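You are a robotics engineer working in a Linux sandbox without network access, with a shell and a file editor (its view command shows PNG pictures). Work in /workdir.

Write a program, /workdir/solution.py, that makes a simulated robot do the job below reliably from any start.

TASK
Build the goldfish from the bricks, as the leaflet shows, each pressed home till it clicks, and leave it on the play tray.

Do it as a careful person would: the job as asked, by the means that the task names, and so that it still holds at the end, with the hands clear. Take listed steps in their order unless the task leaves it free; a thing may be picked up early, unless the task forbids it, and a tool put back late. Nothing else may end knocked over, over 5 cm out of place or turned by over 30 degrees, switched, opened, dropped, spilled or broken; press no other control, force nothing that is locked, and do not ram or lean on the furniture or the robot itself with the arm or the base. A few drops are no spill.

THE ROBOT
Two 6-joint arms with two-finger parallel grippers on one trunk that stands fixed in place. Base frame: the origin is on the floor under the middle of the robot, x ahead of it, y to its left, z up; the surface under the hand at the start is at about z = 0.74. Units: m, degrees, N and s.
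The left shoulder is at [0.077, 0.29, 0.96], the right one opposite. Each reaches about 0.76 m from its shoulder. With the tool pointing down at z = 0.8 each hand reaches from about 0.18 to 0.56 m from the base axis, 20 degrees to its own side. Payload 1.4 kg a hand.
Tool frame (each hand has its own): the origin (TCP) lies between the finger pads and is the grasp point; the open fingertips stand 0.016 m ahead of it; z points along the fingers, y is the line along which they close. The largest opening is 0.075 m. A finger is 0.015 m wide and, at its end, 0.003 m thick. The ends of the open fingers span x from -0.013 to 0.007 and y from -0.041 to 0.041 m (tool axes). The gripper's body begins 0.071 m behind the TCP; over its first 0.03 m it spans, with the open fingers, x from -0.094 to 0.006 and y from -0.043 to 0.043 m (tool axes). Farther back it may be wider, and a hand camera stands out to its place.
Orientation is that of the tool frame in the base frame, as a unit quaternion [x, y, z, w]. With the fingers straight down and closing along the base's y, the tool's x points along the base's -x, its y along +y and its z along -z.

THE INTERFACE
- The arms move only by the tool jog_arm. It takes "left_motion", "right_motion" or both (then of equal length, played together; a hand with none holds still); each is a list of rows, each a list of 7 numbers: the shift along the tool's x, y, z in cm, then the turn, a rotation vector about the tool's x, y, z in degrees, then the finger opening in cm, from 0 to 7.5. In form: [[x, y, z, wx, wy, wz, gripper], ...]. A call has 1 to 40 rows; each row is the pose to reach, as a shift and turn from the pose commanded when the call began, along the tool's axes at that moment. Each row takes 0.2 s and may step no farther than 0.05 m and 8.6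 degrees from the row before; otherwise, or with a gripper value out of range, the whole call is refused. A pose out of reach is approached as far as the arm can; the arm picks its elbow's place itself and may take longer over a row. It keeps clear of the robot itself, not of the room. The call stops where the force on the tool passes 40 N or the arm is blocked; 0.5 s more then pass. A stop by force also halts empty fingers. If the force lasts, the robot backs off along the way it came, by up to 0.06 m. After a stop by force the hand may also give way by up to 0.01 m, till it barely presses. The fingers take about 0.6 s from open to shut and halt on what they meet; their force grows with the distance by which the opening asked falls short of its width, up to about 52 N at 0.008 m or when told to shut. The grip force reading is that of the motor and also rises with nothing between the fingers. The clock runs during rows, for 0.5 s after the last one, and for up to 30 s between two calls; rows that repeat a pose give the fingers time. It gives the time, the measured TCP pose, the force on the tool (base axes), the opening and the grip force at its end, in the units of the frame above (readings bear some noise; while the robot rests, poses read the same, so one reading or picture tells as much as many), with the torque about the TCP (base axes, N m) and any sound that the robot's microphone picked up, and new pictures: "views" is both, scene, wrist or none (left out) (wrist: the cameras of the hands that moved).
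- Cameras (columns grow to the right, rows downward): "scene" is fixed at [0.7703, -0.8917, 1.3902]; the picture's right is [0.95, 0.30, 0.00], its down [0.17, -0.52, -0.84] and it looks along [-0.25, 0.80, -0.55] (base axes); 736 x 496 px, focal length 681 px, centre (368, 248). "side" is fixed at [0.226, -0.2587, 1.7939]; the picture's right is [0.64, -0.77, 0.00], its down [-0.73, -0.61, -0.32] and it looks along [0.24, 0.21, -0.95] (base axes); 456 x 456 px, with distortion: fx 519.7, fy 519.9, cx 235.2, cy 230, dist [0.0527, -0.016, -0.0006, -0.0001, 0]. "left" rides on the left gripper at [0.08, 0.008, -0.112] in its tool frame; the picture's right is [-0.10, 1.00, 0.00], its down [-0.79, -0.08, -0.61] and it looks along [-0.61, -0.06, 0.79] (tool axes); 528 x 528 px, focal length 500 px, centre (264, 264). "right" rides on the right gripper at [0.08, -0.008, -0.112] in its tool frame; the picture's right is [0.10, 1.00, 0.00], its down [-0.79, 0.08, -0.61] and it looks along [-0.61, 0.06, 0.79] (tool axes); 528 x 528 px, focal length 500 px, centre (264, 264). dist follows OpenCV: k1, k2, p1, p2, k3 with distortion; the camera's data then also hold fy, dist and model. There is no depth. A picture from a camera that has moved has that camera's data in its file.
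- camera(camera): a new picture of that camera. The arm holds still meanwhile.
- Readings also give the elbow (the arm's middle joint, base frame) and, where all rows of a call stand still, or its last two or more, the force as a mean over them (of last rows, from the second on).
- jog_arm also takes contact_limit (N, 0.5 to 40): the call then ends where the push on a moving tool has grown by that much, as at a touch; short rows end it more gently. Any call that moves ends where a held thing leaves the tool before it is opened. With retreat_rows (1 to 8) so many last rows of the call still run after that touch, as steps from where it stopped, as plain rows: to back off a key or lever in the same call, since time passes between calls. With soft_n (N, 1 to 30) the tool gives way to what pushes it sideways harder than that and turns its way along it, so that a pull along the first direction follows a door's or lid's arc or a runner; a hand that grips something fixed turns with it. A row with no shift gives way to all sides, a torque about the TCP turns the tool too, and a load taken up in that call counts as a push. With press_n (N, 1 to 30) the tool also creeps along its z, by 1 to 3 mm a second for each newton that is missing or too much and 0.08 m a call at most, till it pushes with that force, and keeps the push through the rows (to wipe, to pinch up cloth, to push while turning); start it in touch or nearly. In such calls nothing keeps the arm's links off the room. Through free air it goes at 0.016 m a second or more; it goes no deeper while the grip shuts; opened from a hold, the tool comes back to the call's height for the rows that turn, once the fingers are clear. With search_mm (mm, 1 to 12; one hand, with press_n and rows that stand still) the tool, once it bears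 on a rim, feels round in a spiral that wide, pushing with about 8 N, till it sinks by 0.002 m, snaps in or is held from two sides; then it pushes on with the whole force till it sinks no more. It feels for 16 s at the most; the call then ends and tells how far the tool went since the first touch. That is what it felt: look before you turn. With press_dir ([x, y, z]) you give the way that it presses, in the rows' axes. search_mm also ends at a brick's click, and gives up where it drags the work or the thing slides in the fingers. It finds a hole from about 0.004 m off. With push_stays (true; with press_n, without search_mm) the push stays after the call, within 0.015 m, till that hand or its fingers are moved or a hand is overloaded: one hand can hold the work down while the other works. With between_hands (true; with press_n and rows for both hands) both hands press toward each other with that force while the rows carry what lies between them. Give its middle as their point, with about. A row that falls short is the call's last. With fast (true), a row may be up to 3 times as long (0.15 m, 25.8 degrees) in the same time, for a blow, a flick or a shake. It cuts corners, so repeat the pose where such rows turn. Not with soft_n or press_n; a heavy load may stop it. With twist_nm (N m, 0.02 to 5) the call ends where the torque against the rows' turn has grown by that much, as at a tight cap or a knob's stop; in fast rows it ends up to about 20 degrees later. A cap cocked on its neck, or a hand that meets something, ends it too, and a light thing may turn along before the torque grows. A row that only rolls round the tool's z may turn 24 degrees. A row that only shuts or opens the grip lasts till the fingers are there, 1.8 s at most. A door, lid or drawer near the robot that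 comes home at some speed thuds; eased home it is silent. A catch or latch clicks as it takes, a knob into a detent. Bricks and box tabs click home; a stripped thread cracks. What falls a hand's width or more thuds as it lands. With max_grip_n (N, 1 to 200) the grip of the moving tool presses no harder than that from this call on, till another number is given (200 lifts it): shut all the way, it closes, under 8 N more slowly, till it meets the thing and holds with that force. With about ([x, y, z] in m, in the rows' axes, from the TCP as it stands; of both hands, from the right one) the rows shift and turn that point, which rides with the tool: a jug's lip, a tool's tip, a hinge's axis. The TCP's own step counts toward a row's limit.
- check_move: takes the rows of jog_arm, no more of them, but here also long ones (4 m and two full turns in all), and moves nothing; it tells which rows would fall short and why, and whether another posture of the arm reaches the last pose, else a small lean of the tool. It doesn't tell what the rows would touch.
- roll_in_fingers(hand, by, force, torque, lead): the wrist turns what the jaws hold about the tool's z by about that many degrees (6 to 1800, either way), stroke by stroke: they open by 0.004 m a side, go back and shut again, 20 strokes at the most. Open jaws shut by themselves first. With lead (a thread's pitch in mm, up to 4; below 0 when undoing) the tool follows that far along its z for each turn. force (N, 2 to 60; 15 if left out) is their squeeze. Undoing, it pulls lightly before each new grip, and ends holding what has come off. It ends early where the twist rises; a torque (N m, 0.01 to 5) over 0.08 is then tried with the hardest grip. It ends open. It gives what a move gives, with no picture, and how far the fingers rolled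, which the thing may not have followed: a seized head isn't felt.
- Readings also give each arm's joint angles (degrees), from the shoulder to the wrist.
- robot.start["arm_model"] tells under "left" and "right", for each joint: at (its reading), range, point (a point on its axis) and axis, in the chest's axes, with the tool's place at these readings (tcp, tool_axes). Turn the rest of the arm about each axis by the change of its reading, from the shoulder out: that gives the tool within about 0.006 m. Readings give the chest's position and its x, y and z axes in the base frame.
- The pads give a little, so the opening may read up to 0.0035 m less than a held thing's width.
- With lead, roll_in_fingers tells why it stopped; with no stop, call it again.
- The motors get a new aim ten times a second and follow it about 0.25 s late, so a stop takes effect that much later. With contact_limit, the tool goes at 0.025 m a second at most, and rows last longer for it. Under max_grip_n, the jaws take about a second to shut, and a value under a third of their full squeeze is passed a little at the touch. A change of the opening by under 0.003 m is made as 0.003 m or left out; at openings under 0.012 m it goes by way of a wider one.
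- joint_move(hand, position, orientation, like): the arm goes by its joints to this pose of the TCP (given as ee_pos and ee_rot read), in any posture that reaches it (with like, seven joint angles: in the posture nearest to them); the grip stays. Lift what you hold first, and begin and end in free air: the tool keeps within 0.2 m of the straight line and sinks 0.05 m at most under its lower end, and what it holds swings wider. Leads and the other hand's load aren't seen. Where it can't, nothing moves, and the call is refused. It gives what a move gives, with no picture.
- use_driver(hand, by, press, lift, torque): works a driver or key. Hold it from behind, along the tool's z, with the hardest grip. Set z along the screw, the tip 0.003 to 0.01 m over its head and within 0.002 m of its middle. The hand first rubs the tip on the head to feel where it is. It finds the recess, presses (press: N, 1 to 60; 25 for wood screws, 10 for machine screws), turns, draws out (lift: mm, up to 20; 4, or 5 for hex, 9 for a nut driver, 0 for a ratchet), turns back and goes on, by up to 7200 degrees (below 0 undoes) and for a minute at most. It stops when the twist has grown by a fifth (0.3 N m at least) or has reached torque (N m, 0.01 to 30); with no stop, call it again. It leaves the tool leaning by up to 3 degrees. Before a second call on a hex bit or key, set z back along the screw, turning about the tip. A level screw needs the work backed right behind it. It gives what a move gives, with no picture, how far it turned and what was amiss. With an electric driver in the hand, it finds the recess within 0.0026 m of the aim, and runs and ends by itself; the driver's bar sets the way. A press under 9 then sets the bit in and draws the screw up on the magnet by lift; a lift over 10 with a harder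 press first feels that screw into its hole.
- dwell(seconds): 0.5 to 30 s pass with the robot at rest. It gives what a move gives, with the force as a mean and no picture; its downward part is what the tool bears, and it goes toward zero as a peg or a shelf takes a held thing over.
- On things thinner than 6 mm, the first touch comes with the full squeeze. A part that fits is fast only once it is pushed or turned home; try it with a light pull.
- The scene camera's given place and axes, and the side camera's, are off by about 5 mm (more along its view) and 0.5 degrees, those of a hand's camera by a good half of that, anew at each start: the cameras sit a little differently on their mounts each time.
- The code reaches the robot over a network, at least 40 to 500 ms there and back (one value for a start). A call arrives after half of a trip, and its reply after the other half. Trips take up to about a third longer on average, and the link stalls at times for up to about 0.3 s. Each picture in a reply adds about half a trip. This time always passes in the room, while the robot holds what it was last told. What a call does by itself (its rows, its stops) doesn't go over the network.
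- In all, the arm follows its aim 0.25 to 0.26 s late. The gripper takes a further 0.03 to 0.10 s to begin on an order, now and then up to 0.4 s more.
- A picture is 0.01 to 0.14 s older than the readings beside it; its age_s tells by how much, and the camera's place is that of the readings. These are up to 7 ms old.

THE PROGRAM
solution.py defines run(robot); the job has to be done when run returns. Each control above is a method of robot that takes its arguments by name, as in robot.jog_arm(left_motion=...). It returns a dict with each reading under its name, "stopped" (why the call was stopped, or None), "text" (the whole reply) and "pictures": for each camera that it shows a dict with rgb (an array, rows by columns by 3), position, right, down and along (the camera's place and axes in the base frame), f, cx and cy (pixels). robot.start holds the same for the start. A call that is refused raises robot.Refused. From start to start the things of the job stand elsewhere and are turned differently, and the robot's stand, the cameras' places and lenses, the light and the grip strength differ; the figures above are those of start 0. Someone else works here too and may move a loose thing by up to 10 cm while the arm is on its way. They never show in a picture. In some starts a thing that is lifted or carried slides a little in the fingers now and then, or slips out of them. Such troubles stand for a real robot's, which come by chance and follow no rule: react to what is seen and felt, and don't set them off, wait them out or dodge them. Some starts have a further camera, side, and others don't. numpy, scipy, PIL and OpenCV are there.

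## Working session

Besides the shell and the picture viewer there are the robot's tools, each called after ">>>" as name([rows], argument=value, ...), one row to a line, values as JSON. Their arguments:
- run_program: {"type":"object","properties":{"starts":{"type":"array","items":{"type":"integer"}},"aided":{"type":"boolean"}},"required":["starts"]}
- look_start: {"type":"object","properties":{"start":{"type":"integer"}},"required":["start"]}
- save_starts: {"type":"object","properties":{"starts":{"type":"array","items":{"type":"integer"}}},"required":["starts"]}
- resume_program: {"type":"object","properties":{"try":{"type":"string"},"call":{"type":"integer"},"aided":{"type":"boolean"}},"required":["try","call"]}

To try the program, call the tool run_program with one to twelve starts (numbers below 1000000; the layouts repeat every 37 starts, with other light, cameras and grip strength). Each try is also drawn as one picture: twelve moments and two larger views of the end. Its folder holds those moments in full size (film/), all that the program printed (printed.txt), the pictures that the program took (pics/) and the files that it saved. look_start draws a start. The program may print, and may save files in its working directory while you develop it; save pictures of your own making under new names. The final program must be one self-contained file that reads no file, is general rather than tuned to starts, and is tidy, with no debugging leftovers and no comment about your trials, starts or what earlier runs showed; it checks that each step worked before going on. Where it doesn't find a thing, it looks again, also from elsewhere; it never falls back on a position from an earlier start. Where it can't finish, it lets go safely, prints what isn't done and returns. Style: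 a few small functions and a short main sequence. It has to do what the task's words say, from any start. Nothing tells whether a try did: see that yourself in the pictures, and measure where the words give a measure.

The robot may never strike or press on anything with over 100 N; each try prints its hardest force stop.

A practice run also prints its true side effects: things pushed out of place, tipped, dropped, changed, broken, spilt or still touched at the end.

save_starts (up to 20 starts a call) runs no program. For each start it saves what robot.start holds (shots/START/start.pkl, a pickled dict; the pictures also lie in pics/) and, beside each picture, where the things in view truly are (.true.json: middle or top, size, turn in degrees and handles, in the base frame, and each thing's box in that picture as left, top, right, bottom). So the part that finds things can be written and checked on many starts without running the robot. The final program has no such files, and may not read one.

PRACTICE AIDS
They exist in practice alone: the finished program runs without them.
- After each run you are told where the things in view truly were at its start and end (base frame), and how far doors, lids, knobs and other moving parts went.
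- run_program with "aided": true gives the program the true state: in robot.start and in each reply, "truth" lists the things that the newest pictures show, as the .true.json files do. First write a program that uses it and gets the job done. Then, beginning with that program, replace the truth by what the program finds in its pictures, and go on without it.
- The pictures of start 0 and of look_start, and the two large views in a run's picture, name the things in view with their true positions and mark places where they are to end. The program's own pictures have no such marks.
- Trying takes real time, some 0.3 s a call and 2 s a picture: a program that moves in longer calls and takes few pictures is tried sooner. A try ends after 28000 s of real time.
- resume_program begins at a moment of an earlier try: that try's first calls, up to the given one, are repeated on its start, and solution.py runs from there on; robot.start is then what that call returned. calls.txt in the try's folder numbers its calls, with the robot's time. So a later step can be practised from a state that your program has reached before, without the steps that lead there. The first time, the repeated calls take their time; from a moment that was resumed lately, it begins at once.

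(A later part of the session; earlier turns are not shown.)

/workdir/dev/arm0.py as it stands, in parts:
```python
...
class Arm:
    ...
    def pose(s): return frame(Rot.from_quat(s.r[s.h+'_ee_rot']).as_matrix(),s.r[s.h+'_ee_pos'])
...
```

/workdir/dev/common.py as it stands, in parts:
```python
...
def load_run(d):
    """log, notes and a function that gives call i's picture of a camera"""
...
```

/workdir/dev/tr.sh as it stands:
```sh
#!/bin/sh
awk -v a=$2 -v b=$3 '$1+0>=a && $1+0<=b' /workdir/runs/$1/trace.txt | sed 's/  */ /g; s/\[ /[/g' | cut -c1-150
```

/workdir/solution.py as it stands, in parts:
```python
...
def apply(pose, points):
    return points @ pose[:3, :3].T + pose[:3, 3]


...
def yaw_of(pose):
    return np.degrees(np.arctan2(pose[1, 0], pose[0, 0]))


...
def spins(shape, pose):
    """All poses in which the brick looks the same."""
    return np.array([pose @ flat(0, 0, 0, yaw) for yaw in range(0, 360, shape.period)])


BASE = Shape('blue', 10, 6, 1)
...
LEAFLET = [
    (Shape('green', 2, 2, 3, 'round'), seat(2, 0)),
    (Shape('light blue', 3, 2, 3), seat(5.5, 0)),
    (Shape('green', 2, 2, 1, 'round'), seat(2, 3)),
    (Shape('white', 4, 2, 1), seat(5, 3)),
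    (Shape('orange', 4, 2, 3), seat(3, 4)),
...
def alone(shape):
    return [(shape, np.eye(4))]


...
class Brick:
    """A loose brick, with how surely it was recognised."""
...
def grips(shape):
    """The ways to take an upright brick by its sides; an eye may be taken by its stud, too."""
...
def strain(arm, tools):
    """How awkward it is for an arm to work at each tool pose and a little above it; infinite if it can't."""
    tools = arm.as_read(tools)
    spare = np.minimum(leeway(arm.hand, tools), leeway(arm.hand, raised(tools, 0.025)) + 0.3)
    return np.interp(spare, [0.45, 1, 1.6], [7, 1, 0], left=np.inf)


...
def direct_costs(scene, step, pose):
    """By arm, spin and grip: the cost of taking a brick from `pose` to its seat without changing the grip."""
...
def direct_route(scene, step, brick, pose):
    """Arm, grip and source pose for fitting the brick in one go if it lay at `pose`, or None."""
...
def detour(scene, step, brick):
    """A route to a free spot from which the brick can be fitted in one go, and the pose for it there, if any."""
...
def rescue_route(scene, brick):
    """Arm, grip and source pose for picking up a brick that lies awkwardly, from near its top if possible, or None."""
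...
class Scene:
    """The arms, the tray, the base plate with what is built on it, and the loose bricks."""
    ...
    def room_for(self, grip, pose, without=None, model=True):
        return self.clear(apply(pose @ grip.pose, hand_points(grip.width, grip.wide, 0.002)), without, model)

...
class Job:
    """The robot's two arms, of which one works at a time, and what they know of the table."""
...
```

```bash
cd /workdir && cat src/b_vision.py src/b2_find.py; cat dev/trace.py dev/tap.py dev/short.py
```

```text
# ---------------------------------------------------------------- fitting outlines to pictures

# A finger's rim in tool axes, y counted outward from its inner face: up the flared side, over the tip, down its back.
FINGER = np.array([(-28.5, 0.5, -10), (-6.6, 0.1, 15.9), (4.8, 0.1, 16), (5.5, 2.6, 16),
                   (5.7, 7.45, -11.4), (6.2, 14.7, -30)]) / 1000
FINGER_ROOT = np.array([(6.5, 30, -56), (-67, 30, -56), (-67, 0, -56), (6.5, 0, -56)]) / 1000
GRIPPER_ROW = 400
LOOSE, HELD, LYING = [0.01] * 3 + [0.1] * 3, [0.003] * 3 + [0.04] * 3, [0.01, 0.01, 0.005, 0.03, 0.03, 0.15]
ACROSS_SIGHT = [0.003, 0.003, 0.00002, 0.0005, 0.0005, 0.04]
DEPTHS = (0.96, 1, 1.04)


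def merit_of(hit):
    return hit[1]


def finger(points, opening, side):
    return (points + (0, opening / 2, 0)) * (1, side, 1)


def camera_pose(picture):
    axes = np.stack([picture['right'], picture['down'], picture['along']], 1)
    return frame(Rotation.from_matrix(axes).as_matrix(), picture['position'])


def sample(image, pixels):
    pixels = pixels.astype(np.float32)
    return cv2.remap(image, pixels[..., 0], pixels[..., 1], cv2.INTER_LINEAR)


class View:
    """A picture with its camera's pose, its colour gradients and the part of it that isn't covered."""

    def __init__(self, picture, pose=None):
        self.rgb, self.focal = np.ascontiguousarray(picture['rgb']), picture['f']
        self.centre = np.array([picture['cx'], picture['cy']]) - 0.5
        self.pose = camera_pose(picture) if pose is None else pose
        light = cv2.GaussianBlur(np.log(self.rgb.astype(np.float32) + 20), (0, 0), 0.9)
        self.gx, self.gy = cv2.Sobel(light, -1, 1, 0, scale=1 / 8), cv2.Sobel(light, -1, 0, 1, scale=1 / 8)
        self.free = np.zeros(self.rgb.shape[:2], np.uint8)
        self.free[4:-4, 4:-4] = 1
        self.slants = None

    def pixels(self, points):
        """Where points given in the camera's axes show."""
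        return points[..., :2] / np.maximum(points[..., 2:], 0.01) * self.focal + self.centre

    def show(self, points):
        return self.pixels(apply(inv(self.pose), points))

    def ray(self, pixel):
        return self.pose[:3, :3] @ np.r_[(pixel - self.centre) / self.focal, 1]

    def grounded(self, pose):
        """The pose moved along the line of sight till it lies flat on the tray."""
        ray = (pose - self.pose)[:3, 3]
        return on_table(frame(pos=ray * (TRAY_TOP - pose[2, 3]) / ray[2]) @ pose)

    def cover_hand(self, mount, opening):
        self.free[GRIPPER_ROW:] = 0
        for side in (1, -1):
            for piece in (FINGER[:5], np.r_[FINGER[[0, 4, 5]], FINGER_ROOT]):
                corners = self.pixels(apply(inv(mount), finger(piece, opening, side)))
                hull = cv2.convexHull(np.round(corners).astype(np.int32))
                cv2.fillConvexPoly(self.free, hull, 0)
                cv2.polylines(self.free, [hull], True, 0, 7)

    def edge_maps(self):
        """For eight directions, how clearly an edge facing that way runs through each pixel."""
        if self.slants is None:
            maps = []
            for angle in np.arange(8, dtype=np.float32) * np.float32(np.pi / 8):
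                c, s = np.cos(angle), np.sin(angle)
                clear = (norm(self.gx * c + self.gy * s, axis=2) - norm(self.gx * s - self.gy * c, axis=2)).clip(0)
                maps.append(np.where(self.free, cv2.GaussianBlur(clear / (clear + 0.03), (0, 0), 1.2), 0.1))
            self.slants = np.array(maps, np.float32)
        return self.slants


def visible_edges(view, parts, pose, others=()):
    """Edge points of the parts, in the axes of `pose`, that neither they nor the others hide."""
    eye, edges = apply(inv(pose), view.pose[:3, 3]), []
    for shape, place in parts:
        own = shape.outline(apply(inv(place), eye))
        edges.append(np.hstack([apply(place, own[:, :3]), own[:, 3:] @ place[:3, :3].T]))
    edges = np.vstack(edges)
    edges = edges[sample(view.free, view.show(apply(pose, edges[:, :3]))[None])[0] > 0]
    screens = [(shape, inv(place), -0.0002) for shape, place in parts]
    for shape, into, grow in screens + [(shape, inv(place) @ pose, 0.001) for shape, place in others]:
        edges = edges[~shape.hides(apply(into, edges[:, :3]), apply(into, eye), grow)]
    return edges


def project(view, edges, pose):
    into = inv(view.pose) @ pose
    points = apply(into, edges[:, :3])
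    pixels = view.pixels(points)
    along = view.pixels(points + 1e-4 * edges[:, 3:] @ into[:3, :3].T) - pixels
    return points, pixels, along[:, ::-1] * (1, -1) / (norm(along, axis=1)[:, None] + 1e-12)


def nearest_edges(view, pixels, normals, spread):
    """How far along each normal the picture has a like edge, and how well that one agrees."""
    offsets = np.arange(-np.ceil(2.5 * spread) - 1, np.ceil(2.5 * spread) + 1.01, 0.5)
    spots = pixels[:, None] + offsets[:, None] * normals[:, None]
    gx, gy = sample(view.gx, spots), sample(view.gy, spots)
    nx, ny = normals.astype(np.float32).T[:, :, None, None]
    across, along = norm(gx * nx + gy * ny, axis=2), norm(gx * ny - gy * nx, axis=2)
    clear = (across - along).clip(0)[:, 1:-1]
    peak = (across[:, 1:-1] >= across[:, :-2]) & (across[:, 1:-1] > across[:, 2:])
    merit = peak * clear / (clear + 0.05) * np.exp(-0.5 * (offsets[1:-1] / spread) ** 2)
    rows, best = np.arange(len(pixels)), merit.argmax(1)
    a, b, c = (across[rows, best + k] for k in range(3))
    return offsets[best + 1] + 0.25 * np.clip((a - c) / (a - 2 * b + c - 1e-9), -1, 1), merit[rows, best]


def snap(view, edges_at, pose, doubt, prior=None, spreads=(3, 3, 2, 2, 1.5, 1.5, 1, 1, 1, 1)):
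    """Pulls a pose onto the picture's edges. `doubt`: how far it may be from the prior (m, rad; own axes)."""
    prior, stiffness = pose if prior is None else prior, np.diag(np.asarray(doubt, float) ** -2)
    for count, spread in enumerate(spreads):
        if count % 4 == 0:
            edges = edges_at(pose)
        if len(edges) < 20:
            return pose, 0.0
        points, pixels, normals = project(view, edges, pose)
        shift, weight = nearest_edges(view, pixels, normals, spread)
        pull = np.c_[normals, -(normals * points[:, :2]).sum(1) / points[:, 2]] * view.focal / points[:, 2:]
        pull = pull @ view.pose[:3, :3].T @ pose[:3, :3]
        rates = np.c_[pull, np.cross(edges[:, :3], pull)]
        pose = pose @ twist(np.linalg.solve((rates.T * weight) @ rates + stiffness,
                                            (rates.T * weight) @ shift - stiffness @ untwist(inv(prior) @ pose)))
    return pose, float(weight.mean())


def slide(view, edges, pose, reach):
    """The pose shifted across the picture by up to `reach` pixels to where its edges agree best."""
    if len(edges) < 20:
        return pose, 0.0
    points, pixels, normals = project(view, edges[::len(edges) // 700 + 1], pose)
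    maps = np.pad(view.edge_maps(), ((0, 0), (reach, reach), (reach, reach)), constant_values=0.1)
    slants = np.round(np.arctan2(normals[:, 1], normals[:, 0]) / np.pi * 8).astype(int) % 8
    size, total = 2 * reach + 1, 0
    for (x, y), slant in zip(np.round(pixels).astype(int).clip(0, np.array(view.free.shape[::-1]) - 1), slants):
        total = total + maps[slant, y:y + size, x:x + size]
    y, x = np.unravel_index(total.argmax(), total.shape)
    shift = view.pose[:3, :2] @ (x - reach, y - reach) * points[:, 2].mean() / view.focal
    return frame(pos=shift) @ pose, float(total[y, x]) / len(pixels)


def fit(view, parts, pose, doubt, others=(), reach=0, yaws=(0,), depths=(1,)):
    """The pose of a group of bricks near the given one, and how well the picture agrees (0 to 1)."""
    def edges_at(place):
        return visible_edges(view, parts, place, others)

    start = pose
    if reach:
        eye = view.pose[:3, 3]
        guesses = [frame(pos=(pose[:3, 3] - eye) * (depth - 1)) @ pose @ flat(0, 0, 0, yaw)
                   for yaw in yaws for depth in depths]
        start = max((slide(view, edges_at(guess), guess, reach) for guess in guesses), key=merit_of)[0]
    return snap(view, edges_at, start, doubt, prior=pose)


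def alone(shape):
    return [(shape, np.eye(4))]


def calibrate(view, tool, opening):
    """The camera's true place on the hand, from where the fingers show in its picture."""
    rims = [finger(FINGER, opening, side) for side in (1, -1)]
    edges = np.vstack([segment(a, b, 0.001) for rim in rims for a, b in zip(rim, rim[1:])])
    guesses = [frame(pos=view.pose[:3, 2] * depth) @ tool for depth in np.arange(-3, 4) * 0.003]
    start = max((slide(view, edges, guess, 30) for guess in guesses), key=merit_of)[0]
    seen, merit = snap(view, lambda _: edges, start, [0.003] * 3 + [0.004] * 3, prior=tool)
    return inv(seen) @ view.pose, merit


# ---------------------------------------------------------------- finding things

# Range of hue and least saturation, with the tray taken as neutral grey.
HUES = {'red': (-15, 12, 0.4), 'orange': (12, 32, 0.48), 'yellow': (32, 55, 0.58), 'green': (95, 165, 0.25),
        'light blue': (175, 212, 0.2), 'blue': (212, 245, 0.3)}
PATCHY = ('white', 'black')  # Shade or glare makes parts of these look like the tray.
TRAY_CORNERS = np.array([(1, 1, 0), (-1, 1, 0), (-1, -1, 0), (1, -1, 0)]) * (*TRAY_HALF, 0)
HOPS = [flat(i * PITCH, j * PITCH, 0) for i, j in product((0, -1, 1), repeat=2)]


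class Brick:
    """A loose brick, with how surely it was recognised."""

    def __init__(self, shape, pose, score=1.0):
        self.shape, self.pose, self.score = shape, pose, score

    def astray(self):
        return lean_of(self.pose) > 10 or self.pose[2, 3] > TRAY_TOP + 0.006


def from_above(view):
    """The picture as a camera straight over the table would show things that lie on it."""
    size, height, focal = np.array([400, 240]), 10.0, 2500.0
    pose = frame(np.array([[0, 1, 0], [1, 0, 0], [0, 0, -1]]), (0.5, 0, TRAY_TOP + height))
    corners = apply(flat(0.5, 0, TRAY_TOP), TRAY_CORNERS)
    wanted = apply(inv(pose), corners)[:, :2] / height * focal + size / 2 - 0.5
    warp = cv2.getPerspectiveTransform(np.float32(view.show(corners)), np.float32(wanted))
    rgb = cv2.warpPerspective(cv2.GaussianBlur(view.rgb, (0, 0), 0.7), warp, size, borderMode=cv2.BORDER_REPLICATE)
    above = View({'rgb': rgb, 'f': focal, 'cx': size[0] / 2, 'cy': size[1] / 2}, pose)
    above.free = cv2.warpPerspective(view.free, warp, size)
    return above


def find_tray(view):
    """The tray's pose, its y axis pointing away from the robot, and how clearly its rim shows."""
    above = from_above(view)
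    rim = np.vstack([segment(a, b, 0.008) for a, b in zip(TRAY_CORNERS, np.roll(TRAY_CORNERS, 1, 0))])
    hits = (slide(above, rim, flat(0.5, 0, TRAY_TOP, yaw), 80) for yaw in np.arange(-150, -30, 1.0))
    return max(hits, key=merit_of)


def silhouette(view, points, grow=0):
    mask, hull = np.zeros_like(view.free), cv2.convexHull(np.round(view.show(points)).astype(np.int32))
    cv2.fillConvexPoly(mask, hull, 1)
    return cv2.polylines(mask, [hull], True, 1, 2 * grow + 1)


def colour_masks(view, tray):
    """For each brick colour, the pixels that have it."""
    rgb = cv2.GaussianBlur(view.rgb, (0, 0), 1)
    grid = np.mgrid[-0.9:0.9:60j, -0.85:0.85:25j, 0:1].reshape(3, -1).T * (*TRAY_HALF, 0)
    spots = view.show(apply(tray, grid))[None]
    shades = sample(rgb, spots)[sample(view.free, spots) > 0] + 1.0
    shades = shades[shades.max(1) < 1.6 * shades.min(1)]
    grey = np.median(shades, 0) if len(shades) > 10 else np.array([155, 143, 131])
    hue, saturation, value = cv2.split(cv2.cvtColor((rgb / grey).astype(np.float32), cv2.COLOR_RGB2HSV))
    hue = (hue + 60) % 360 - 60
    masks = {name: (low < hue) & (hue <= high) & (saturation > least) for name, (low, high, least) in HUES.items()}
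    neutral = ((saturation < 0.2) & (view.free > 0)).astype(np.float32)
    window = (int(30 / max(view.pose[2, 3] - TRAY_TOP, 0.1)),) * 2
    around = cv2.blur(value * neutral, window) / (cv2.blur(neutral, window) + 1e-6)
    masks['white'] = (saturation < 0.17) & (value > 1.17 * around)
    masks['black'] = (saturation < 0.4) & (value < 0.58 * around)
    masks = {name: cv2.morphologyEx(np.uint8(mask) & view.free, cv2.MORPH_OPEN, np.ones((3, 3)))
             for name, mask in masks.items()}
    return {name: cv2.morphologyEx(mask, cv2.MORPH_CLOSE, np.ones((7, 7) if name in PATCHY else (3, 3)))
            for name, mask in masks.items()}


def overlays(view, blob, shape, rotations, floor=TRAY_TOP, veiled=0):
    """For each rotation, the brick's pose on the floor that covers the blob best, and the share of it explained."""
    left, top, width, height = cv2.boundingRect(blob)
    eye, pad = view.pose[:3, 3], max(width, height, 100) // 2
    field = np.where(blob, 1, (veiled - 1.0) * (0.1 if shape.colour in PATCHY else 1)) * view.free
    field = np.pad(np.float32(field), pad)[top:top + height + 2 * pad, left:left + width + 2 * pad]

    def under(pixel, rotation):
        ray, level = view.ray(pixel), floor + np.abs(rotation[2]) @ shape.extent
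        return frame(rotation, eye + ray * (level - eye[2]) / min(ray[2], -0.05) - rotation @ shape.middle)

    middle = np.array([left + width / 2, top + height / 2])
    for rotation in rotations:
        corners = view.show(apply(under(middle, rotation), shape.corners))
        size = np.ceil(np.ptp(corners, axis=0)[::-1]).astype(int) + 1
        if (size <= field.shape).all():
            stamp = np.zeros(size, np.float32)
            cv2.fillConvexPoly(stamp, cv2.convexHull(np.round(corners - corners.min(0)).astype(np.int32)), 1)
            _, best, _, spot = cv2.minMaxLoc(cv2.matchTemplate(field, stamp, cv2.TM_CCORR))
            yield best / blob.sum(), under(middle + spot + (left - pad, top - pad) - corners.min(0), rotation)


def explain(view, guesses, thorough=False):
    """The likeliest brick, or None, given guesses of how much of a blob a shape explains at a pose."""
    guesses = sorted((guess for guess in guesses if guess[0] > 0.15), key=lambda guess: -guess[0])
    guesses = [(*slide(view, visible_edges(view, alone(shape), pose), pose, 16 if shape.colour in PATCHY else 6),
                share, shape) for share, pose, shape in guesses[:600 if thorough else 48] if share > guesses[0][0] - 0.3]
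    bricks = []
    for pose, _, share, shape in sorted(guesses, key=lambda guess: -guess[1] * (guess[2] + 0.5))[:20 if thorough else 6]:
        pose, merit = fit(view, alone(shape), pose, LOOSE if thorough else [0.004] * 3 + [0.015, 0.015, 0.1])
        bricks.append(Brick(shape, pose, merit * (share + 0.5)))
    return max(bricks, key=lambda brick: brick.score, default=None)


def upright(shape):
    return [turn('z', yaw) for yaw in ([0] if shape is EYE else np.arange(0, shape.period, 3 if shape is BASE else 7.5))]


@cache
def tumbled(shape):
    """Rotations, about 15 degrees apart, for all the ways in which a brick may have come to lie."""
    found = []
    for lean in range(0, 181, 15):
        count = 1 if shape is EYE else max(round(shape.period / 90 * np.ceil(5.9 * np.sin(np.radians(lean % 180)))), 1)
        found += [(yaw, lean, spin * shape.period / count) for yaw in range(0, 360, 12) for spin in range(count)]
    return turn('ZYZ', found)


def blobs_of(view, mask):
    """The patches of a mask that show whole."""
    for contour in cv2.findContours(mask, cv2.RETR_EXTERNAL, cv2.CHAIN_APPROX_SIMPLE)[0]:
        blob = cv2.drawContours(np.zeros_like(mask), [contour], 0, 1, -1)
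        if blob.sum() > 60 and (cv2.dilate(blob, np.ones((9, 9))) > view.free).sum() <= 25:
            yield blob


def detect(view, mask, shapes):
    """The bricks of these shapes that a colour's mask shows upright on the table."""
    bricks, blobs = [], list(blobs_of(view, mask))
    while blobs and shapes:
        blob = blobs.pop()
        brick = explain(view, [(*guess, shape) for shape in shapes for guess in overlays(view, blob, shape, upright(shape))])
        if brick and brick.score > 0.52:
            bricks.append(brick)
            rest = np.uint8(blob > silhouette(view, apply(brick.pose, brick.shape.corners), 4))
            if 0.25 < rest.sum() / blob.sum() < 0.85:
                blobs += blobs_of(view, rest)
    return bricks


def detect_stray(view, mask, shape, things):
    """What a colour's mask shows of a brick that lies any way round, on the table or on the known things."""
    veiled, eye = np.zeros_like(mask), view.pose[:3, 3]
    for other, pose in things:
        outline = silhouette(view, apply(pose, other.edges[:, :3]), 3) * (other is not BASE)
        veiled, mask = veiled | outline, mask & (1 - outline * (other.colour == shape.colour))
    for blob in blobs_of(view, cv2.morphologyEx(mask, cv2.MORPH_OPEN, np.ones((5, 5)))):
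        ray = view.ray(cv2.findNonZero(blob).mean((0, 1)))
        way = [eye + ray * (height - eye[2]) / min(ray[2], -0.05) for height in TRAY_TOP + np.arange(0.12, 0.02, -0.018)]
        floors = [point[2] - shape.extent[2] for point in way if not clear_of(things, point[None], 0.018)]
        guesses = [(*guess, shape) for floor in [TRAY_TOP] + floors
                   for guess in overlays(view, blob, shape, tumbled(shape), floor, veiled)]
        brick = explain(view, guesses, thorough=True)
        if brick and brick.score > 0.56:
            yield brick


def likeness(view, masks, parts, pose, others=(), fuss=1):
    """The share of the picture that has the colour which the parts give it, less `fuss` times the share that hasn't."""
    votes, neutral = np.zeros(view.free.shape, np.int8), 1 - np.max([masks[colour] for colour in HUES], axis=0)
    masks = {**masks, **dict.fromkeys(PATCHY, neutral), 'light blue': masks['light blue'] | masks['blue']}
    for shape, place in parts:
        covered = silhouette(view, apply(pose @ place, shape.corners)) > 0
        np.copyto(votes, masks[shape.colour].view(np.int8) * (1 + fuss) - fuss, where=covered)
    for shape, place in others:
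        votes[silhouette(view, apply(place, shape.edges[:, :3])) > 0] = 0
    return (votes * view.free).mean()


def fit_brick(view, shape, pose, doubt, others, **search):
    """Like `fit`, for one brick that may lie well off the pose. Its edges fit fairly well a stud beside it, too."""
    hit = fit(view, alone(shape), pose, doubt, others, **search)
    return max([hit] + [fit(view, alone(shape), hit[0] @ hop, doubt, others, 8) for hop in HOPS[1:] if shape is not EYE],
               key=merit_of)


def fit_model(view, masks, parts, guess, others=(), trust=0.7):
    """Like `fit`, for the base plate with its bricks. Edges fit about as well a stud farther on, so colours decide."""
    pose, merit = fit(view, parts, guess, LOOSE, others, 30, (-3, 0, 3))
    for _ in range(6):
        hop = max(HOPS, key=lambda hop: likeness(view, masks, parts, pose @ hop, others)
                  - trust * norm((pose @ hop - guess)[:2, 3]))
        if hop is HOPS[0]:
            break
        hit = fit(view, parts, pose @ hop, LOOSE, others, 6)
        if hit[1] < 0.97 * merit:
            break
        pose, merit = hit
    return pose, merit


def cast_about(view, parts, guess, others):
    """The pose of the model that fits best within about a stud and some degrees of the guess."""
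    edges, thirds = visible_edges(view, parts, guess, others), np.array([-1, 0, 1]) * PITCH / 3
    starts = [slide(view, edges, guess @ flat(*change), 24)
              for change in product(thirds, thirds, (-0.004, 0, 0.004), (-2, 0, 2))]
    hits = [fit(view, parts, start, LOOSE, others, 6) for start, _ in sorted(starts, key=merit_of)[-5:]]
    return max(hits, key=merit_of)[0]


def blue_places(view, masks, tray):
    """The poses at which the base plate would best cover the blue that shows on the tray."""
    blue = masks['blue'] & silhouette(view, apply(tray, TRAY_CORNERS * (1.2, 1.4, 1)))
    count, labels = cv2.connectedComponents(cv2.dilate(blue, np.ones((15, 15))))
    sizes = np.bincount(labels[blue > 0], minlength=count)
    if sizes.max() < 300:
        return []
    points = cv2.findNonZero(blue & (sizes[labels] > 0.2 * sizes.max()))
    blob = cv2.fillConvexPoly(np.zeros_like(blue), cv2.convexHull(points), 1)
    return [pose for _, pose in sorted(overlays(view, blob, BASE, upright(BASE)), key=lambda guess: -guess[0])[:2]]


def find_model(view, tray, parts, last, others=()):
    """Like `fit_model`, but the model may stand anywhere on the tray, facing roughly as it last did."""
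    masks = colour_masks(view, tray)
    guesses = [max(spins(BASE, place), key=lambda pose: pose[:3, 0] @ last[:3, 0])
               for place in blue_places(view, masks, tray)]
    hits = [fit_model(view, masks, parts, guess, others, trust=0) for guess in guesses]
    near = fit_model(view, masks, parts, cast_about(view, parts, last, others), others, trust=0.2)
    return max([near, *hits],
               key=lambda hit: (hit[1] + 0.04 * (hit is near)) * likeness(view, masks, parts, hit[0], others))
import sys as _sys, copy as _copy
_G = globals(); _R = {}
def say(*a): print(len(_R['r'].log) - 1, *a, flush=True, file=_R['f'])
def _wrap(owner, name, after=None, before=None):
    f = owner[name] if isinstance(owner, dict) else getattr(owner, name)
    def g(*a, **k):
        if before: before(*a, **k)
        try: r = f(*a, **k)
        except Trouble as e:
            if not getattr(e, 'told', 0): e.told = 1; say('TROUBLE in', name, e)
            raise
        if after: after(r, *a, **k)
        return r
    if isinstance(owner, dict): owner[name] = g
    else: setattr(owner, name, g)
def xy(p): return None if p is None else np.r_[p[:3, 3] * 1000, yaw_of(p), lean_of(p)].round(1)
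def _state(job):
    sc = job.scene; sh = [s for s, _ in LEAFLET]
    if sc is None: return None
    return dict(tray=sc.tray, base=sc.base, built=[(sh.index(s), p) for s, p in sc.built[1:]], loose=[(sh.index(b.shape), b.pose, b.score) for b in sc.loose], hand=job.arm and job.arm.hand, merit=sc.merit,
                arms={a.hand: dict(error=a.error, offset=a.offset.copy(), mount=a.mount, command=a.command, opening=a.opening, clicks=a.clicks, lags=a.lags.copy(), load=a.load and (sh.index(a.load.shape), a.load.pose, a.load.score)) for a in job.arms})
def _note(tag): _R['r'].note(tag, _state(_R['job']))
_wrap(Job, '__init__', lambda r, job, robot: _R.update(job=job))
_wrap(Arm, 'view', lambda r, a: _note('view'))
_wrap(Arm, 'play', lambda r, a, *x, **k: [say('   ', l) for l in extra(a.reply)[0] if not l.startswith('stops so')])
_wrap(Arm, 'level', lambda r, a, *x: say('level', a.hand, mm(frame(a.error))[3:], a.offset * 1e3, xy(r)))
_wrap(_G, 'fit', lambda r, *a, **k: _R.update(merit=round(r[1], 2), off=round(1000 * norm(np.cross(apply(r[0] - a[2], a[1][0][0].middle), unit((r[0] - a[0].pose)[:3, 3]))), 2)))
_wrap(_G, 'calibrate', lambda r, *a: say('mount', mm(r[0]), round(r[1], 2)))
_wrap(_G, 'find_tray', lambda r, *a: say('tray', xy(r[0]), round(r[1], 2)))
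_wrap(_G, 'find_model', lambda r, *a: say('find_model', xy(r[0]), round(r[1], 2)))
_wrap(_G, 'note_bricks', lambda r, job, *a, **k: say('noted', job.arm.hand, len(job.scene.loose), 'of', len(job.left_to_do()), [(b.shape.name, round(float(b.score), 2)) for b in job.scene.loose if b.score < .68]))
_wrap(_G, 'see_brick', lambda r, sc, v, b, pose, wide: say('  see', b.shape.name, mm(inv(pose) @ r), _R['merit']))
_wrap(_G, 'see_model'); _wrap(_G, 'see_load', lambda r, a, *x: say('    load', mm(inv(_R['lp']) @ a.load.pose), round(a.load.score, 2)), lambda a, *x: _R.update(lp=a.load.pose)); _wrap(_G, 'recover', None, lambda j: (_note('recover'), say('RECOVER'))); _wrap(_G, 'fetch'); _wrap(_G, 'travel')
_wrap(_G, 'straddle', lambda r, sc, a, grip, *x: say('  straddled', mm(inv(grip.pose) @ inv(r) @ a.tool())))
_wrap(_G, 'take', lambda a, job, b, route, *x: say('  held', mm(route[1].pose @ a.load.pose), round(a.load.score, 2), a.width()),
      lambda job, b, route, *x: say(' take', b.shape.name, route[0].hand, 'yaw', round(yaw_of(route[1].pose @ flat(0, 0, 0, 90)) - 90), 'tilt', route[1].tilt, 'tip', route[1].tip * 1000, 'at', xy(route[2])))
_wrap(_G, 'put_down', None, lambda sc, a, pose, *x: say(' put_down', xy(pose)))
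_wrap(_G, 'shift_plate', lambda r, job, *a: say('plate', xy(job.scene.base)))
_wrap(_G, 'add_brick', lambda r, job, st: say('DONE', len(job.scene.built) - 1, 'unclicked', job.unclicked(), 'merit', round(job.scene.merit, 2), 'clock', job.arm.reply['clock'], 'real', round(time.time() - _R['r'].t0)),
      lambda job, st: (_note('step'), say('STEP', len(job.scene.built), st.shape.name)))
def _look(r, s, *a, **k):
    say('   ', _sys._getframe(2).f_code.co_name[:7].ljust(7), np.array([s.out * 1e3, s.across * 1e3, s.up * 1e3, s.gap * 1e3, s.turned, lean_of(inv(s.seat) @ s.brick)]), 'd', round(s.depth * 1e3, 2), 'm', round(s.arm.load.score, 2), round(s.scene.merit, 2), 'F', (s.arm.reply.get(s.arm.hand + '_mean force') or s.arm.value('ft_force'))[2])
_wrap(Seating, 'look', _look)
_wrap(Seating, 'come_near', lambda r, s: say('  attempt aim', round(s.aim * 1e3, 1), round(s.drift * 1e3, 2), 'away', s.arm.axes() @ s.away, 'side', s.side, 'q', s.arm.joints().round()))
_wrap(_G, 'tamp', lambda r, job, spot, w: r and say(' tamped', (spot[:2] / PITCH + (5, 3)).round(1), round(spot[2] * 1000), 'clasp' if w else 'tip', 'unclicked', job.unclicked()))
_wrap(_G, 'feel_for_stud', lambda r, a: say('  felt', a.width()))
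_wrap(_G, 'rescue_route', lambda r, *a: say('  rescue')); _wrap(_G, 'make_room', None, lambda *a: say('MAKE ROOM')); _wrap(_G, 'prepare'); _wrap(_G, 'check_latest', lambda r, job: say('  checked', _R['merit'], _R['off'], job.unclicked())); _wrap(Seating, 'find_seat'); _wrap(_G, 'free_hand')
_wrap(_G, 'note_strays', lambda r, job, v: say('strays', [(b.shape.name, round(float(b.score), 2), xy(b.pose)) for b in job.scene.loose if b.astray() or b.score < .7]))
_run = run
def run(robot):
    robot = _R['r'] = Tap(robot); _R['f'] = open('trace.txt', 'w')
    try: _run(robot)
    except Exception: traceback.print_exc(file=_sys.stdout)
    finally: robot.save(); print('BUILT', _R['job'].scene and len(_R['job'].scene.built) - 1)


import pickle, time, traceback
class Tap:
    """dev only: records every call"""
    def __init__(s, robot):
        s._r, s.start, s.Refused, s.t0 = robot, robot.start, robot.Refused, time.time()
        s.log = [('start', {}, s.slim(robot.start), 0, 0)]; s.notes = []
    def slim(s, r):
        return {**r, 'pictures': {k: {a: b for a, b in p.items() if a != 'rgb'} for k, p in (r.get('pictures') or {}).items()}}
    def __getattr__(s, name):
        def call(**kw):
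            t = time.time(); r = getattr(s._r, name)(**kw); s.log.append((name, kw, s.slim(r), t - s.t0, time.time() - t)); return r
        return call
    def note(s, *a): s.notes.append((len(s.log) - 1,) + a)
    def save(s):
        pickle.dump((s.log, s.notes), open('log.pkl', 'wb'))
        print('real time', round(time.time() - s.t0), 'in calls', round(sum(l[4] for l in s.log)), 'calls', len(s.log), 'pictures', sum(len(l[2]['pictures']) for l in s.log), 'clock', s.log[-1][2].get('clock'))
np.set_printoptions(precision=2, suppress=True, linewidth=170)
def mm(T): 
    e = untwist(T); return np.r_[e[:3] * 1000, np.degrees(e[3:])]
def extra(r): return [l for l in r['text'].split('\n') if not l.startswith(('left_', 'right_', 'chest', 'clock', 'left joints', 'right joints'))], r['stopped']
PATIENCE = 6
```

```bash
cd /workdir && ls runs | tail -15; ls runs/028_start556; cat dev/ts.sh; grep -n "" runs/028_start556/trace.txt | sed -n '1,30p' | cut -c1-220; grep -n "STEP 13" runs/028_start556/trace.txt
```

```text
025_start505
026_start505
027_start505
028_start555
028_start556
028_start558
028_start562
028_start563
028_start565
028_start566
028_start567
028_start569
028_start570
028_start572
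028_start574
calls.txt
film
film.png
log.pkl
pics
printed.txt
solution.py
trace.txt
#!/bin/sh
# seating lines only; runs of line_up shortened to the last
/workdir/dev/tr.sh $1 $2 $3 | grep -v ' see \|stops so far\|straddled' | sed 's/ m 0\.[0-9]* 0\.[0-9]*//' | awk '{ if ($2=="line_up") {n++; l=$0} else { if (n) print l, "x" n; n=0; print } }' | cut -c1-105
1:0 mount [  80.66    7.28 -111.83  -28.74  -31.21   91.98] 0.86
2:2 mount [  80.77    7.09 -111.92  -28.8   -31.15   91.96] 0.82
3:2 mount [  82.51   -3.49 -116.25  -30.38  -27.78   81.01] 0.86
4:4 mount [  82.67   -3.29 -116.39  -30.36  -27.9    81.  ] 0.83
5:4 tray [512.  96. 744. -92.   0.] 0.64
6:4 find_model [574.8  87.  751.3 -90.6   0.5] 0.39
7:5 find_model [578.9  87.5 732.4 -89.1   4. ] 0.57
8:5 level left [ 1.33 -3.8  -1.43] [0.  0.  7.4] [587.2  87.1 744.  -90.6   0. ]
9:8 find_model [588.8  82.3 736.7 -92.    1.3] 0.49
10:8 level right [ 0.07 -1.26  1.48] [0.   0.   3.04] [588.4  88.5 744.  -90.6   0. ]
11:9 noted right 7 of 17 [('black 1x1 round brick', 0.67), ('black 1x1 round brick', 0.62)]
12:12 noted left 13 of 17 [('black 1x1 round brick', 0.67), ('green 2x2 round brick', 0.63), ('black 1x1 round brick', 0.62)]
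13:13 noted left 15 of 17 [('green 2x2 round brick', 0.63), ('white 2x4 plate', 0.55)]
14:14 noted left 15 of 17 [('white 2x4 plate', 0.55)]
15:15 noted left 15 of 17 [('white 2x4 plate', 0.55)]
16:16 noted left 15 of 17 [('white 2x4 plate', 0.55)]
17:17 noted left 15 of 17 [('white 2x4 plate', 0.55)]
18:18 noted left 16 of 17 [('white 2x4 plate', 0.55)]
19:19 noted left 16 of 17 [('white 2x4 plate', 0.55)]
20:22 noted right 17 of 17 [('white 1x2 brick', 0.63)]
21:27   straddled [ 0.05  0.64 -0.83  0.71  1.23 -0.26]
22:31 plate [538.2 106.4 749.4  88.9   1.3]
23:31 STEP 1 green 2x2 round brick
24:31  take green 2x2 round brick left yaw -210 tilt 30 tip [ 0.  0. 10.] at [629.9 231.  744.  179.9   0. ]
25:32   see green 2x2 round brick [ 6.87  5.13  3.04 -0.7  -0.05  0.62] 0.16
26:33   see green 2x2 round brick [ 0.01  4.51 -2.02  0.44  0.11 -0.91] 0.57
27:34   see green 2x2 round brick [ 0.16  0.31  0.4   0.07 -0.03  0.16] 0.59
28:34   straddled [-0.15 -2.59  0.8   0.29 -0.21 -0.12]
29:36     load [ 1.31  1.85  0.3  -0.46  0.17 -0.02] 0.56
30:36   held [ 0.62 -0.68  0.68 -0.95  0.03  0.19] 0.56 0.0306
369:324 STEP 13 white 1x2 brick
382:330 STEP 13 white 1x2 brick
393:339 STEP 13 white 1x2 brick
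408:350 STEP 13 white 1x2 brick
419:355 STEP 13 white 1x2 brick
432:361 STEP 13 white 1x2 brick
```

```bash
cd /workdir && cat dev/common.py dev/show.py dev/resume.py dev/sumr.py
```

```text
import sys; sys.path.insert(0,'/workdir/dev')
import pickle, json, glob, os, time, cv2, numpy as np
np.set_printoptions(precision=2, suppress=True, linewidth=190)
NAMES={'blue base plate':'blue 6x10 plate','light blue two-by-three brick':'light blue 2x3 brick','green round brick':'green 2x2 round brick','white two-by-four building plate':'white 2x4 plate','green round plate':'green 2x2 round plate','orange two-by-four brick':'orange 2x4 brick','orange two-by-three brick':'orange 2x3 brick','yellow two-by-four building plate':'yellow 2x4 plate','orange two-by-three building plate':'orange 2x3 plate','orange two-by-four building plate':'orange 2x4 plate','orange two-by-two brick':'orange 2x2 brick','orange two-by-two sloped brick':'orange 2x2 sloped brick','red two-by-two sloped brick':'red 2x2 sloped brick','white one-by-two brick':'white 1x2 brick','black round brick':'black 1x1 round brick'}
def start(s): return pickle.load(open(f'/workdir/shots/{s}/start.pkl','rb'))
def truth(s):
    T={}
    for f in glob.glob(f'/workdir/shots/{s}/pics/*.true.json'):
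        for t in json.load(open(f))['things']: T[NAMES.get(t['name'],t['name'])]=t
    return T
SHOTS=sorted(int(d) for d in os.listdir('/workdir/shots'))
def sheet(tiles,n,path='/workdir/dev/v.png'):
    tiles=list(tiles); tiles+=[tiles[0]*0]*(-len(tiles)%n)
    cv2.imwrite(path,np.vstack([np.hstack(tiles[i:i+n]) for i in range(0,len(tiles),n)])[...,::-1])
def load_run(d):
    """log, notes and a function that gives call i's picture of a camera"""
    d=glob.glob(f'/workdir/runs/{d}')[0]
    log,notes=pickle.load(open(d+'/log.pkl','rb')); index={}
    for f in sorted(glob.glob(d+'/pics/*.json')):
        j=json.load(open(f))
        if 'position' in j: index[(f.split('_')[-1][:-5],tuple(j['position']),j.get('age_s'))]=f[:-5]+'.png'
    def pic(i,c):
        p=dict(log[i][2]['pictures'][c]); p['rgb']=cv2.imread(index[(c,tuple(p['position']),p.get('age_s'))])[...,::-1]; return p
    return log,notes,pic
def replay(d,i):
    """view, scene and load (shape, world pose) as they were when call i's picture was first looked at"""
    import solution as S
    log,notes,pic=load_run(d) if isinstance(d,str) else d
    st=[n for n in notes if n[0]==i and n[1]=='view'][0][2]; h=st['hand']; A=st['arms'][h]
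    class R: start=log[i][2]
    arms=[S.Arm(R,x) for x in S.HANDS]
    for a in arms: B=st['arms'][a.hand]; a.error,a.mount,a.offset=B['error'],B['mount'],B.get('offset',a.offset)
    a=arms[S.HANDS.index(h)]; a.reply={**log[i][2],'pictures':{h:pic(i,h)}}
    sc=S.Scene(arms,st['tray'],st['base']); sc.loose=[S.Brick(S.LEAFLET[k][0],p,s) for k,p,s in st['loose']]; sc.merit=st.get('merit',.6)
    sc.built=S.alone(S.BASE)+(S.LEAFLET[:st['built']-1] if isinstance(st['built'],int) else [(S.LEAFLET[k][0],p) for k,p in st['built']])
    a.load=A['load'] and S.Brick(S.LEAFLET[A['load'][0]][0],*A['load'][1:])
    return a.view(),sc,a
def draw(v,items,box=None,k=2,gain=1):
    """items: (parts, pose, colour[, others])"""
    import solution as S
    x0,y0,x1,y1=box or (0,0,528,400)
    im=cv2.resize(np.uint8(255*(v.rgb[y0:y1,x0:x1]/255)**(1/gain)),None,fx=k,fy=k,interpolation=cv2.INTER_CUBIC)
    for parts,pose,col,*o in items:
        e=S.visible_edges(v,parts,pose,*o)
        for p in ((v.show(S.apply(pose,e[:,:3]))-(x0,y0)+.5)*k-.5).round().astype(int):
            if 0<=p[0]<im.shape[1] and 0<=p[1]<im.shape[0]: im[p[1],p[0]]=col
    return im
"""show.py run:call[:k] ... draws the refitted model and the load"""
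from common import *
import solution as S
from solution import *
t=[]; Rs={}
args=[a for a in sys.argv[1:] if ':' in a]; plain='-p' in sys.argv; crop='-c' in sys.argv
for arg in args:
    run,calls=arg.split(':'); R=Rs.get(run) or Rs.setdefault(run,load_run(run))
    for i in map(int,calls.split(',')):
        try: v,sc,a=replay(R,i)
        except IndexError:
            c=list(R[0][i][2]['pictures'])[0]; v=View(R[2](i,c)); v.rgb=cv2.resize(v.rgb,(528,400)) if c=='scene' else v.rgb; sc=None
        items=[]
        if not plain and sc:
            p,me=fit_model(v,colour_masks(v,sc.tray),sc.built,sc.base,a.carried()); p,me=max((p,me*1.1),find_model(v,sc.tray,sc.built,sc.base,a.carried()),key=merit_of)
            items=[(sc.built,p,(255,255,0),a.carried())]*(me>0)+[(alone(s),q,(0,255,0)) for s,q in a.carried()]
        im=draw(v,items,(132,90,396,290) if crop else (0,0,528,400),2 if crop else 1,1.4)
        t.append(cv2.putText(im,f'{run[-3:]}:{i}',(4,16),0,.5,(255,255,255),1))
sheet(t,3 if len(t)>4 or len(t)==3 else 2)
def restore(robot, run, call):
    log, notes = pickle.load(open(f'/workdir/runs/{run}/log.pkl', 'rb'))
    st = [n for n in notes if n[0] <= call and n[2]][-1][2]
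    robot.start = {**robot.start, 'pictures': {c: robot.camera(camera=c)['pictures'][c] for c in ('left', 'right', 'scene')}}
    job = Job(robot)
    for a in job.arms:
        B = st['arms'][a.hand]; a.error, a.offset, a.mount, a.lags, a.clicks, a.opening, a.adrift = B['error'], B['offset'], B['mount'], B['lags'], B['clicks'], B['opening'], True
        a.load = B['load'] and Brick(LEAFLET[B['load'][0]][0], *B['load'][1:])
    sc = job.scene = Scene(job.arms, st['tray'], st['base']); sc.merit = st['merit']
    sc.loose = [Brick(LEAFLET[k][0], p, s) for k, p, s in st['loose']]; sc.built = alone(BASE) + [(LEAFLET[k][0], p) for k, p in st['built']]
    job.arm, job.ready = job.arms[HANDS.index(st['hand'])], True
    return job
def tell(robot, ref=None):
    T = {t['name']: t for t in robot.camera(camera='scene')['truth'] if 'tray' not in t['name']}
    if ref: print('   ', [(n, (1000 * (np.array(t['centre']) - ref[n]['centre'])).round().astype(int).tolist(), t['tilt']) for n, t in T.items() if 'centre' in t and n in ref and norm(np.array(t['centre']) - ref[n]['centre']) > .0015])
    return T
def hear(arm): return ' '.join(l[7:] for l in arm.reply['text'].splitlines() if l.startswith('heard'))
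def push(arm, pose, point, F):
    goal = arm.joints_for(pose) + np.degrees(np.degrees((arm.axes() @ F) @ arm.rates(point)[:3]) / STIFFNESS)
    with suppress(Stopped): arm.play([*np.linspace(arm.command, goal, 5)[1:], goal])
def clasp(job, col, z):
    sc = job.scene; opts = []
    for yaw in (0, 180):
        for tilt in TILTS[1:6]:
            G = Grip(yaw, tilt, ((col - 5) * PITCH, 0, z), .0355, 0)
            opts += [(strain(a, sc.base @ G.pose) + G.cost + 2 * (a is not job.arm), a, G) for a in job.arms if sc.room_for(G, sc.base)]
    c, arm, G = min(opts, key=lambda o: o[0])
    reach_model(job, arm, G); arm.grip(0); return arm
import sys,glob,re
for d in sorted(glob.glob(f'/workdir/runs/{sys.argv[1]}*')):
    L=open(d+'/trace.txt').read().split('\n'); out=[]; att=0; c0=None; tr=[]
    for l in L:
        w=l.split()
        if len(w)<2: continue
        if w[1]=='STEP' and c0 is None: c0=int(w[0])
        if w[1]=='attempt': att+=1
        if w[1]=='TROUBLE': tr.append(f'{w[0]}:'+' '.join(w[3:])[:70])
        if w[1]=='DONE': out.append(f'{w[2]}@{c0}:{int(w[0])-c0}'+'*'*(att-1)); att=0; c0=None
    print(d.split('/')[-1],' '.join(out)); print('    ',' | '.join(tr))
```

```bash
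cd /workdir && sed -n '360,445p' runs/028_start556/trace.txt | cut -c1-330; cat > dev/e70.py <<'E'
from common import *
import solution as S
from solution import *
log,notes,pic=load_run('028_start556')
st=[n for n in notes if n[0]==324 and n[1]=='step'][0][2]
class R: start=log[324][2]
job=Job(R)
for a in job.arms:
    B=st['arms'][a.hand]; a.error,a.mount,a.offset=B['error'],B['mount'],B['offset']
sc=job.scene=Scene(job.arms,st['tray'],st['base']); sc.loose=[Brick(LEAFLET[k][0],p,s) for k,p,s in st['loose']]; sc.built=alone(BASE)+[(LEAFLET[k][0],p) for k,p in st['built']]
print('tray',sc.tray[:3,3],yaw_of(sc.tray),'base',sc.base[:3,3],yaw_of(sc.base))
for b in sc.loose: print(b.shape.name,b.pose[:3,3],yaw_of(b.pose),b.score, apply(inv(sc.tray),b.pose[:3,3]))
step=job.steps[12]; brick=[b for b in sc.loose if b.shape is step.shape][0]
print(direct_costs(sc,step,brick.pose).min(), direct_route(sc,step,brick,brick.pose), detour(sc,step,brick), rescue_route(sc,brick))
options=[g for g in grips(brick.shape)]
tools=np.array([g.pose for g in options])
for a in job.arms:
    for k,s in enumerate(spins(brick.shape,brick.pose)):
        c=strain(a,s@tools)
        for g,x in zip(options,c):
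            if np.isfinite(x): print(a.hand,k,g.yaw,g.tilt,g.tip,x,sc.room_for(g,s,brick))
E
cd dev; python e70.py
```

```text
316     line_up [ 1.83  0.3  14.08 13.75  0.4   1.19] d -1.47 m 0.56 0.58 F -0.1
317     line_up [ 1.82 -0.27 14.01 13.75  0.46  0.99] d -1.47 m 0.56 0.58 F -0.1
318     draw_in [ 0.69 -0.26  4.99  4.73  0.24  0.98] d -1.47 m 0.55 0.59 F 5.2
319     draw_in [ 0.71 -0.29  4.98  4.7   0.35  1.09] d -1.47 m 0.54 0.59 F 4.8
320     draw_in [-0.28 -0.27  4.45  4.22  0.24  0.8 ] d -1.47 m 0.54 0.59 F 1.4
321     heard: click
321     press_h [-0.3  -0.18  0.67  0.53  0.08  0.56] d -1.47 m 0.56 0.59 F 17.6
324   checked 0.6 0.22 0
324 DONE 12 unclicked 0 merit 0.56 clock 863.7 real 1375
324 STEP 13 white 1x2 brick
324   rescue
324 MAKE ROOM
324   rescue
324 TROUBLE in fetch the white 1x2 brick can't be fetched from where it seems to lie
324 RECOVER
328 find_model [494.2 149.9 737.5  69.2   1.1] 0.56
328 level left [ 1.   -3.36 -1.44] [0.62 0.7  7.35] [495.9 152.3 744.   69.2   0. ]
329 noted left 3 of 5 []
329 strays [('white 1x2 brick', 0.6, array([406.9, 112.1, 780.2,  76.9, 149.2]))]
330 noted left 5 of 5 [('white 1x2 brick', 0.6)]
330 strays [('white 1x2 brick', 0.77, array([ 618.1, -196.3,  764.4,  121.1,  114.8]))]
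330 plate [495.9 152.3 744.   69.2   0. ]
330 STEP 13 white 1x2 brick
330   rescue
330  take white 1x2 brick right yaw -90 tilt 156 tip [-0.   -0.61 10.96] at [ 618.1 -196.3  764.4  121.1  114.8]
333   see white 1x2 brick [16.53 -3.3  -9.74  3.25  1.83  1.37] 0.47
334 TROUBLE in see_brick the white 1x2 brick isn't where it was
334 RECOVER
338 find_model [492.2 146.8 741.8  68.7   0.5] 0.46
338 level right [-0.33 -1.43  1.49] [-0.62 -0.7   2.45] [493.5 147.  744.   68.7   0. ]
339 noted right 5 of 5 []
339 strays [('white 1x2 brick', 0.81, array([ 616. , -197.3,  762.1,   76.3,  136. ]))]
339 plate [493.5 147.  744.   68.7   0. ]
339 STEP 13 white 1x2 brick
339   rescue
339  take white 1x2 brick right yaw 0 tilt 148 tip [ 0.36  0.   10.18] at [ 616.  -197.3  762.1   76.3  136. ]
340   see white 1x2 brick [ 1.17  4.08 -9.38 -3.3  -0.61  0.45] 0.13
341   see white 1x2 brick [ 5.19 -1.13  4.71 -0.22  0.25  1.82] 0.47
342   see white 1x2 brick [ 0.62  1.97 -1.34 -0.36 -0.11 -0.23] 0.47
343   see white 1x2 brick [-0.78 -1.33 -1.9   0.2  -0.02  0.6 ] 0.4
344   see white 1x2 brick [-3.02  3.56 -0.49 -1.52 -0.05  0.19] 0.39
345 TROUBLE in see_brick the white 1x2 brick isn't where it was
345 RECOVER
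349 find_model [496.1 146.4 746.2  68.8   0.6] 0.49
349 level right [ 0.18 -1.07  1.48] [-0.62 -0.7   1.5 ] [494.5 146.6 744.   68.8   0. ]
350 noted right 5 of 5 [('white 1x2 brick', 0.67)]
350 strays [('white 1x2 brick', 0.73, array([ 646.2, -212.9,  744.3,   83.6,  133. ]))]
350 plate [494.5 146.6 744.   68.8   0. ]
350 STEP 13 white 1x2 brick
350   rescue
350 MAKE ROOM
350   rescue
350 TROUBLE in fetch the white 1x2 brick can't be fetched from where it seems to lie
350 RECOVER
354 find_model [490.9 147.9 742.   68.9   0.8] 0.46
354 level right [-0.46 -1.49  1.49] [-0.62 -0.7   2.  ] [492.8 147.6 744.   68.9   0. ]
355 noted right 5 of 5 [('white 1x2 brick', 0.53)]
355 strays [('white 1x2 brick', 0.77, array([ 632.3, -197.7,  750.6,    1.6,   91.2]))]
355 plate [492.8 147.6 744.   68.9   0. ]
355 STEP 13 white 1x2 brick
355   rescue
355 MAKE ROOM
355   rescue
355 TROUBLE in fetch the white 1x2 brick can't be fetched from where it seems to lie
355 RECOVER
359 find_model [493.2 147.4 743.7  68.8   0. ] 0.46
359 level right [-0.5  -1.48  1.49] [-0.62 -0.7   2.31] [493.3 147.4 744.   68.8   0. ]
360 noted right 4 of 5 [('black 1x1 round brick', 0.64)]
360 strays [('black 1x1 round brick', 0.95, array([ 616. , -138.8,  755.3, -125.4,  161.8])), ('black 1x1 round brick', 0.92, array([611.3, -97.6, 742.2,  65.6,  73.2])), ('white 1x2 brick', 0.59, array([ 626.7, -180.9,  737.6,   93.7,   87.4]))]
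361 noted right 5 of 5 [('white 1x2 brick', 0.59)]
361 strays [('black 1x1 round brick', 0.95, array([ 616. , -138.8,  755.3, -125.4,  161.8])), ('black 1x1 round brick', 0.92, array([611.3, -97.6, 742.2,  65.6,  73.2])), ('white 1x2 brick', 0.74, array([ 647.9, -205.3,  751.2,   68.6,  107. ]))]
361 plate [493.3 147.4 744.   68.8   0. ]
361 STEP 13 white 1x2 brick
361   rescue
361 MAKE ROOM
361   rescue
361 TROUBLE in fetch the white 1x2 brick can't be fetched from where it seems to lie
tray [0.52 0.09 0.74] -92.0 base [0.49 0.15 0.74] 69.1122681250639
red 2x3 sloped brick [ 0.44 -0.08  0.74] 88.42650442179381 0.8945959901075698 [ 0.17 -0.08  0.  ]
white 1x2 brick [ 0.61 -0.2   0.76] 37.24450080075789 0.8927901668421311 [0.29 0.1  0.01]
orange 2x2 sloped brick [ 0.5  -0.09  0.74] -92.02783006316436 0.8911240750598419 [ 0.18 -0.02  0.  ]
black 1x1 round brick [ 0.64 -0.1   0.74] 0.011084089364966318 0.848851250648404 [0.18 0.12 0.  ]
black 1x1 round brick [ 0.64 -0.14  0.74] 0.011067707904535191 0.7909132595284822 [0.23 0.13 0.  ]
inf None (None, None) None
```

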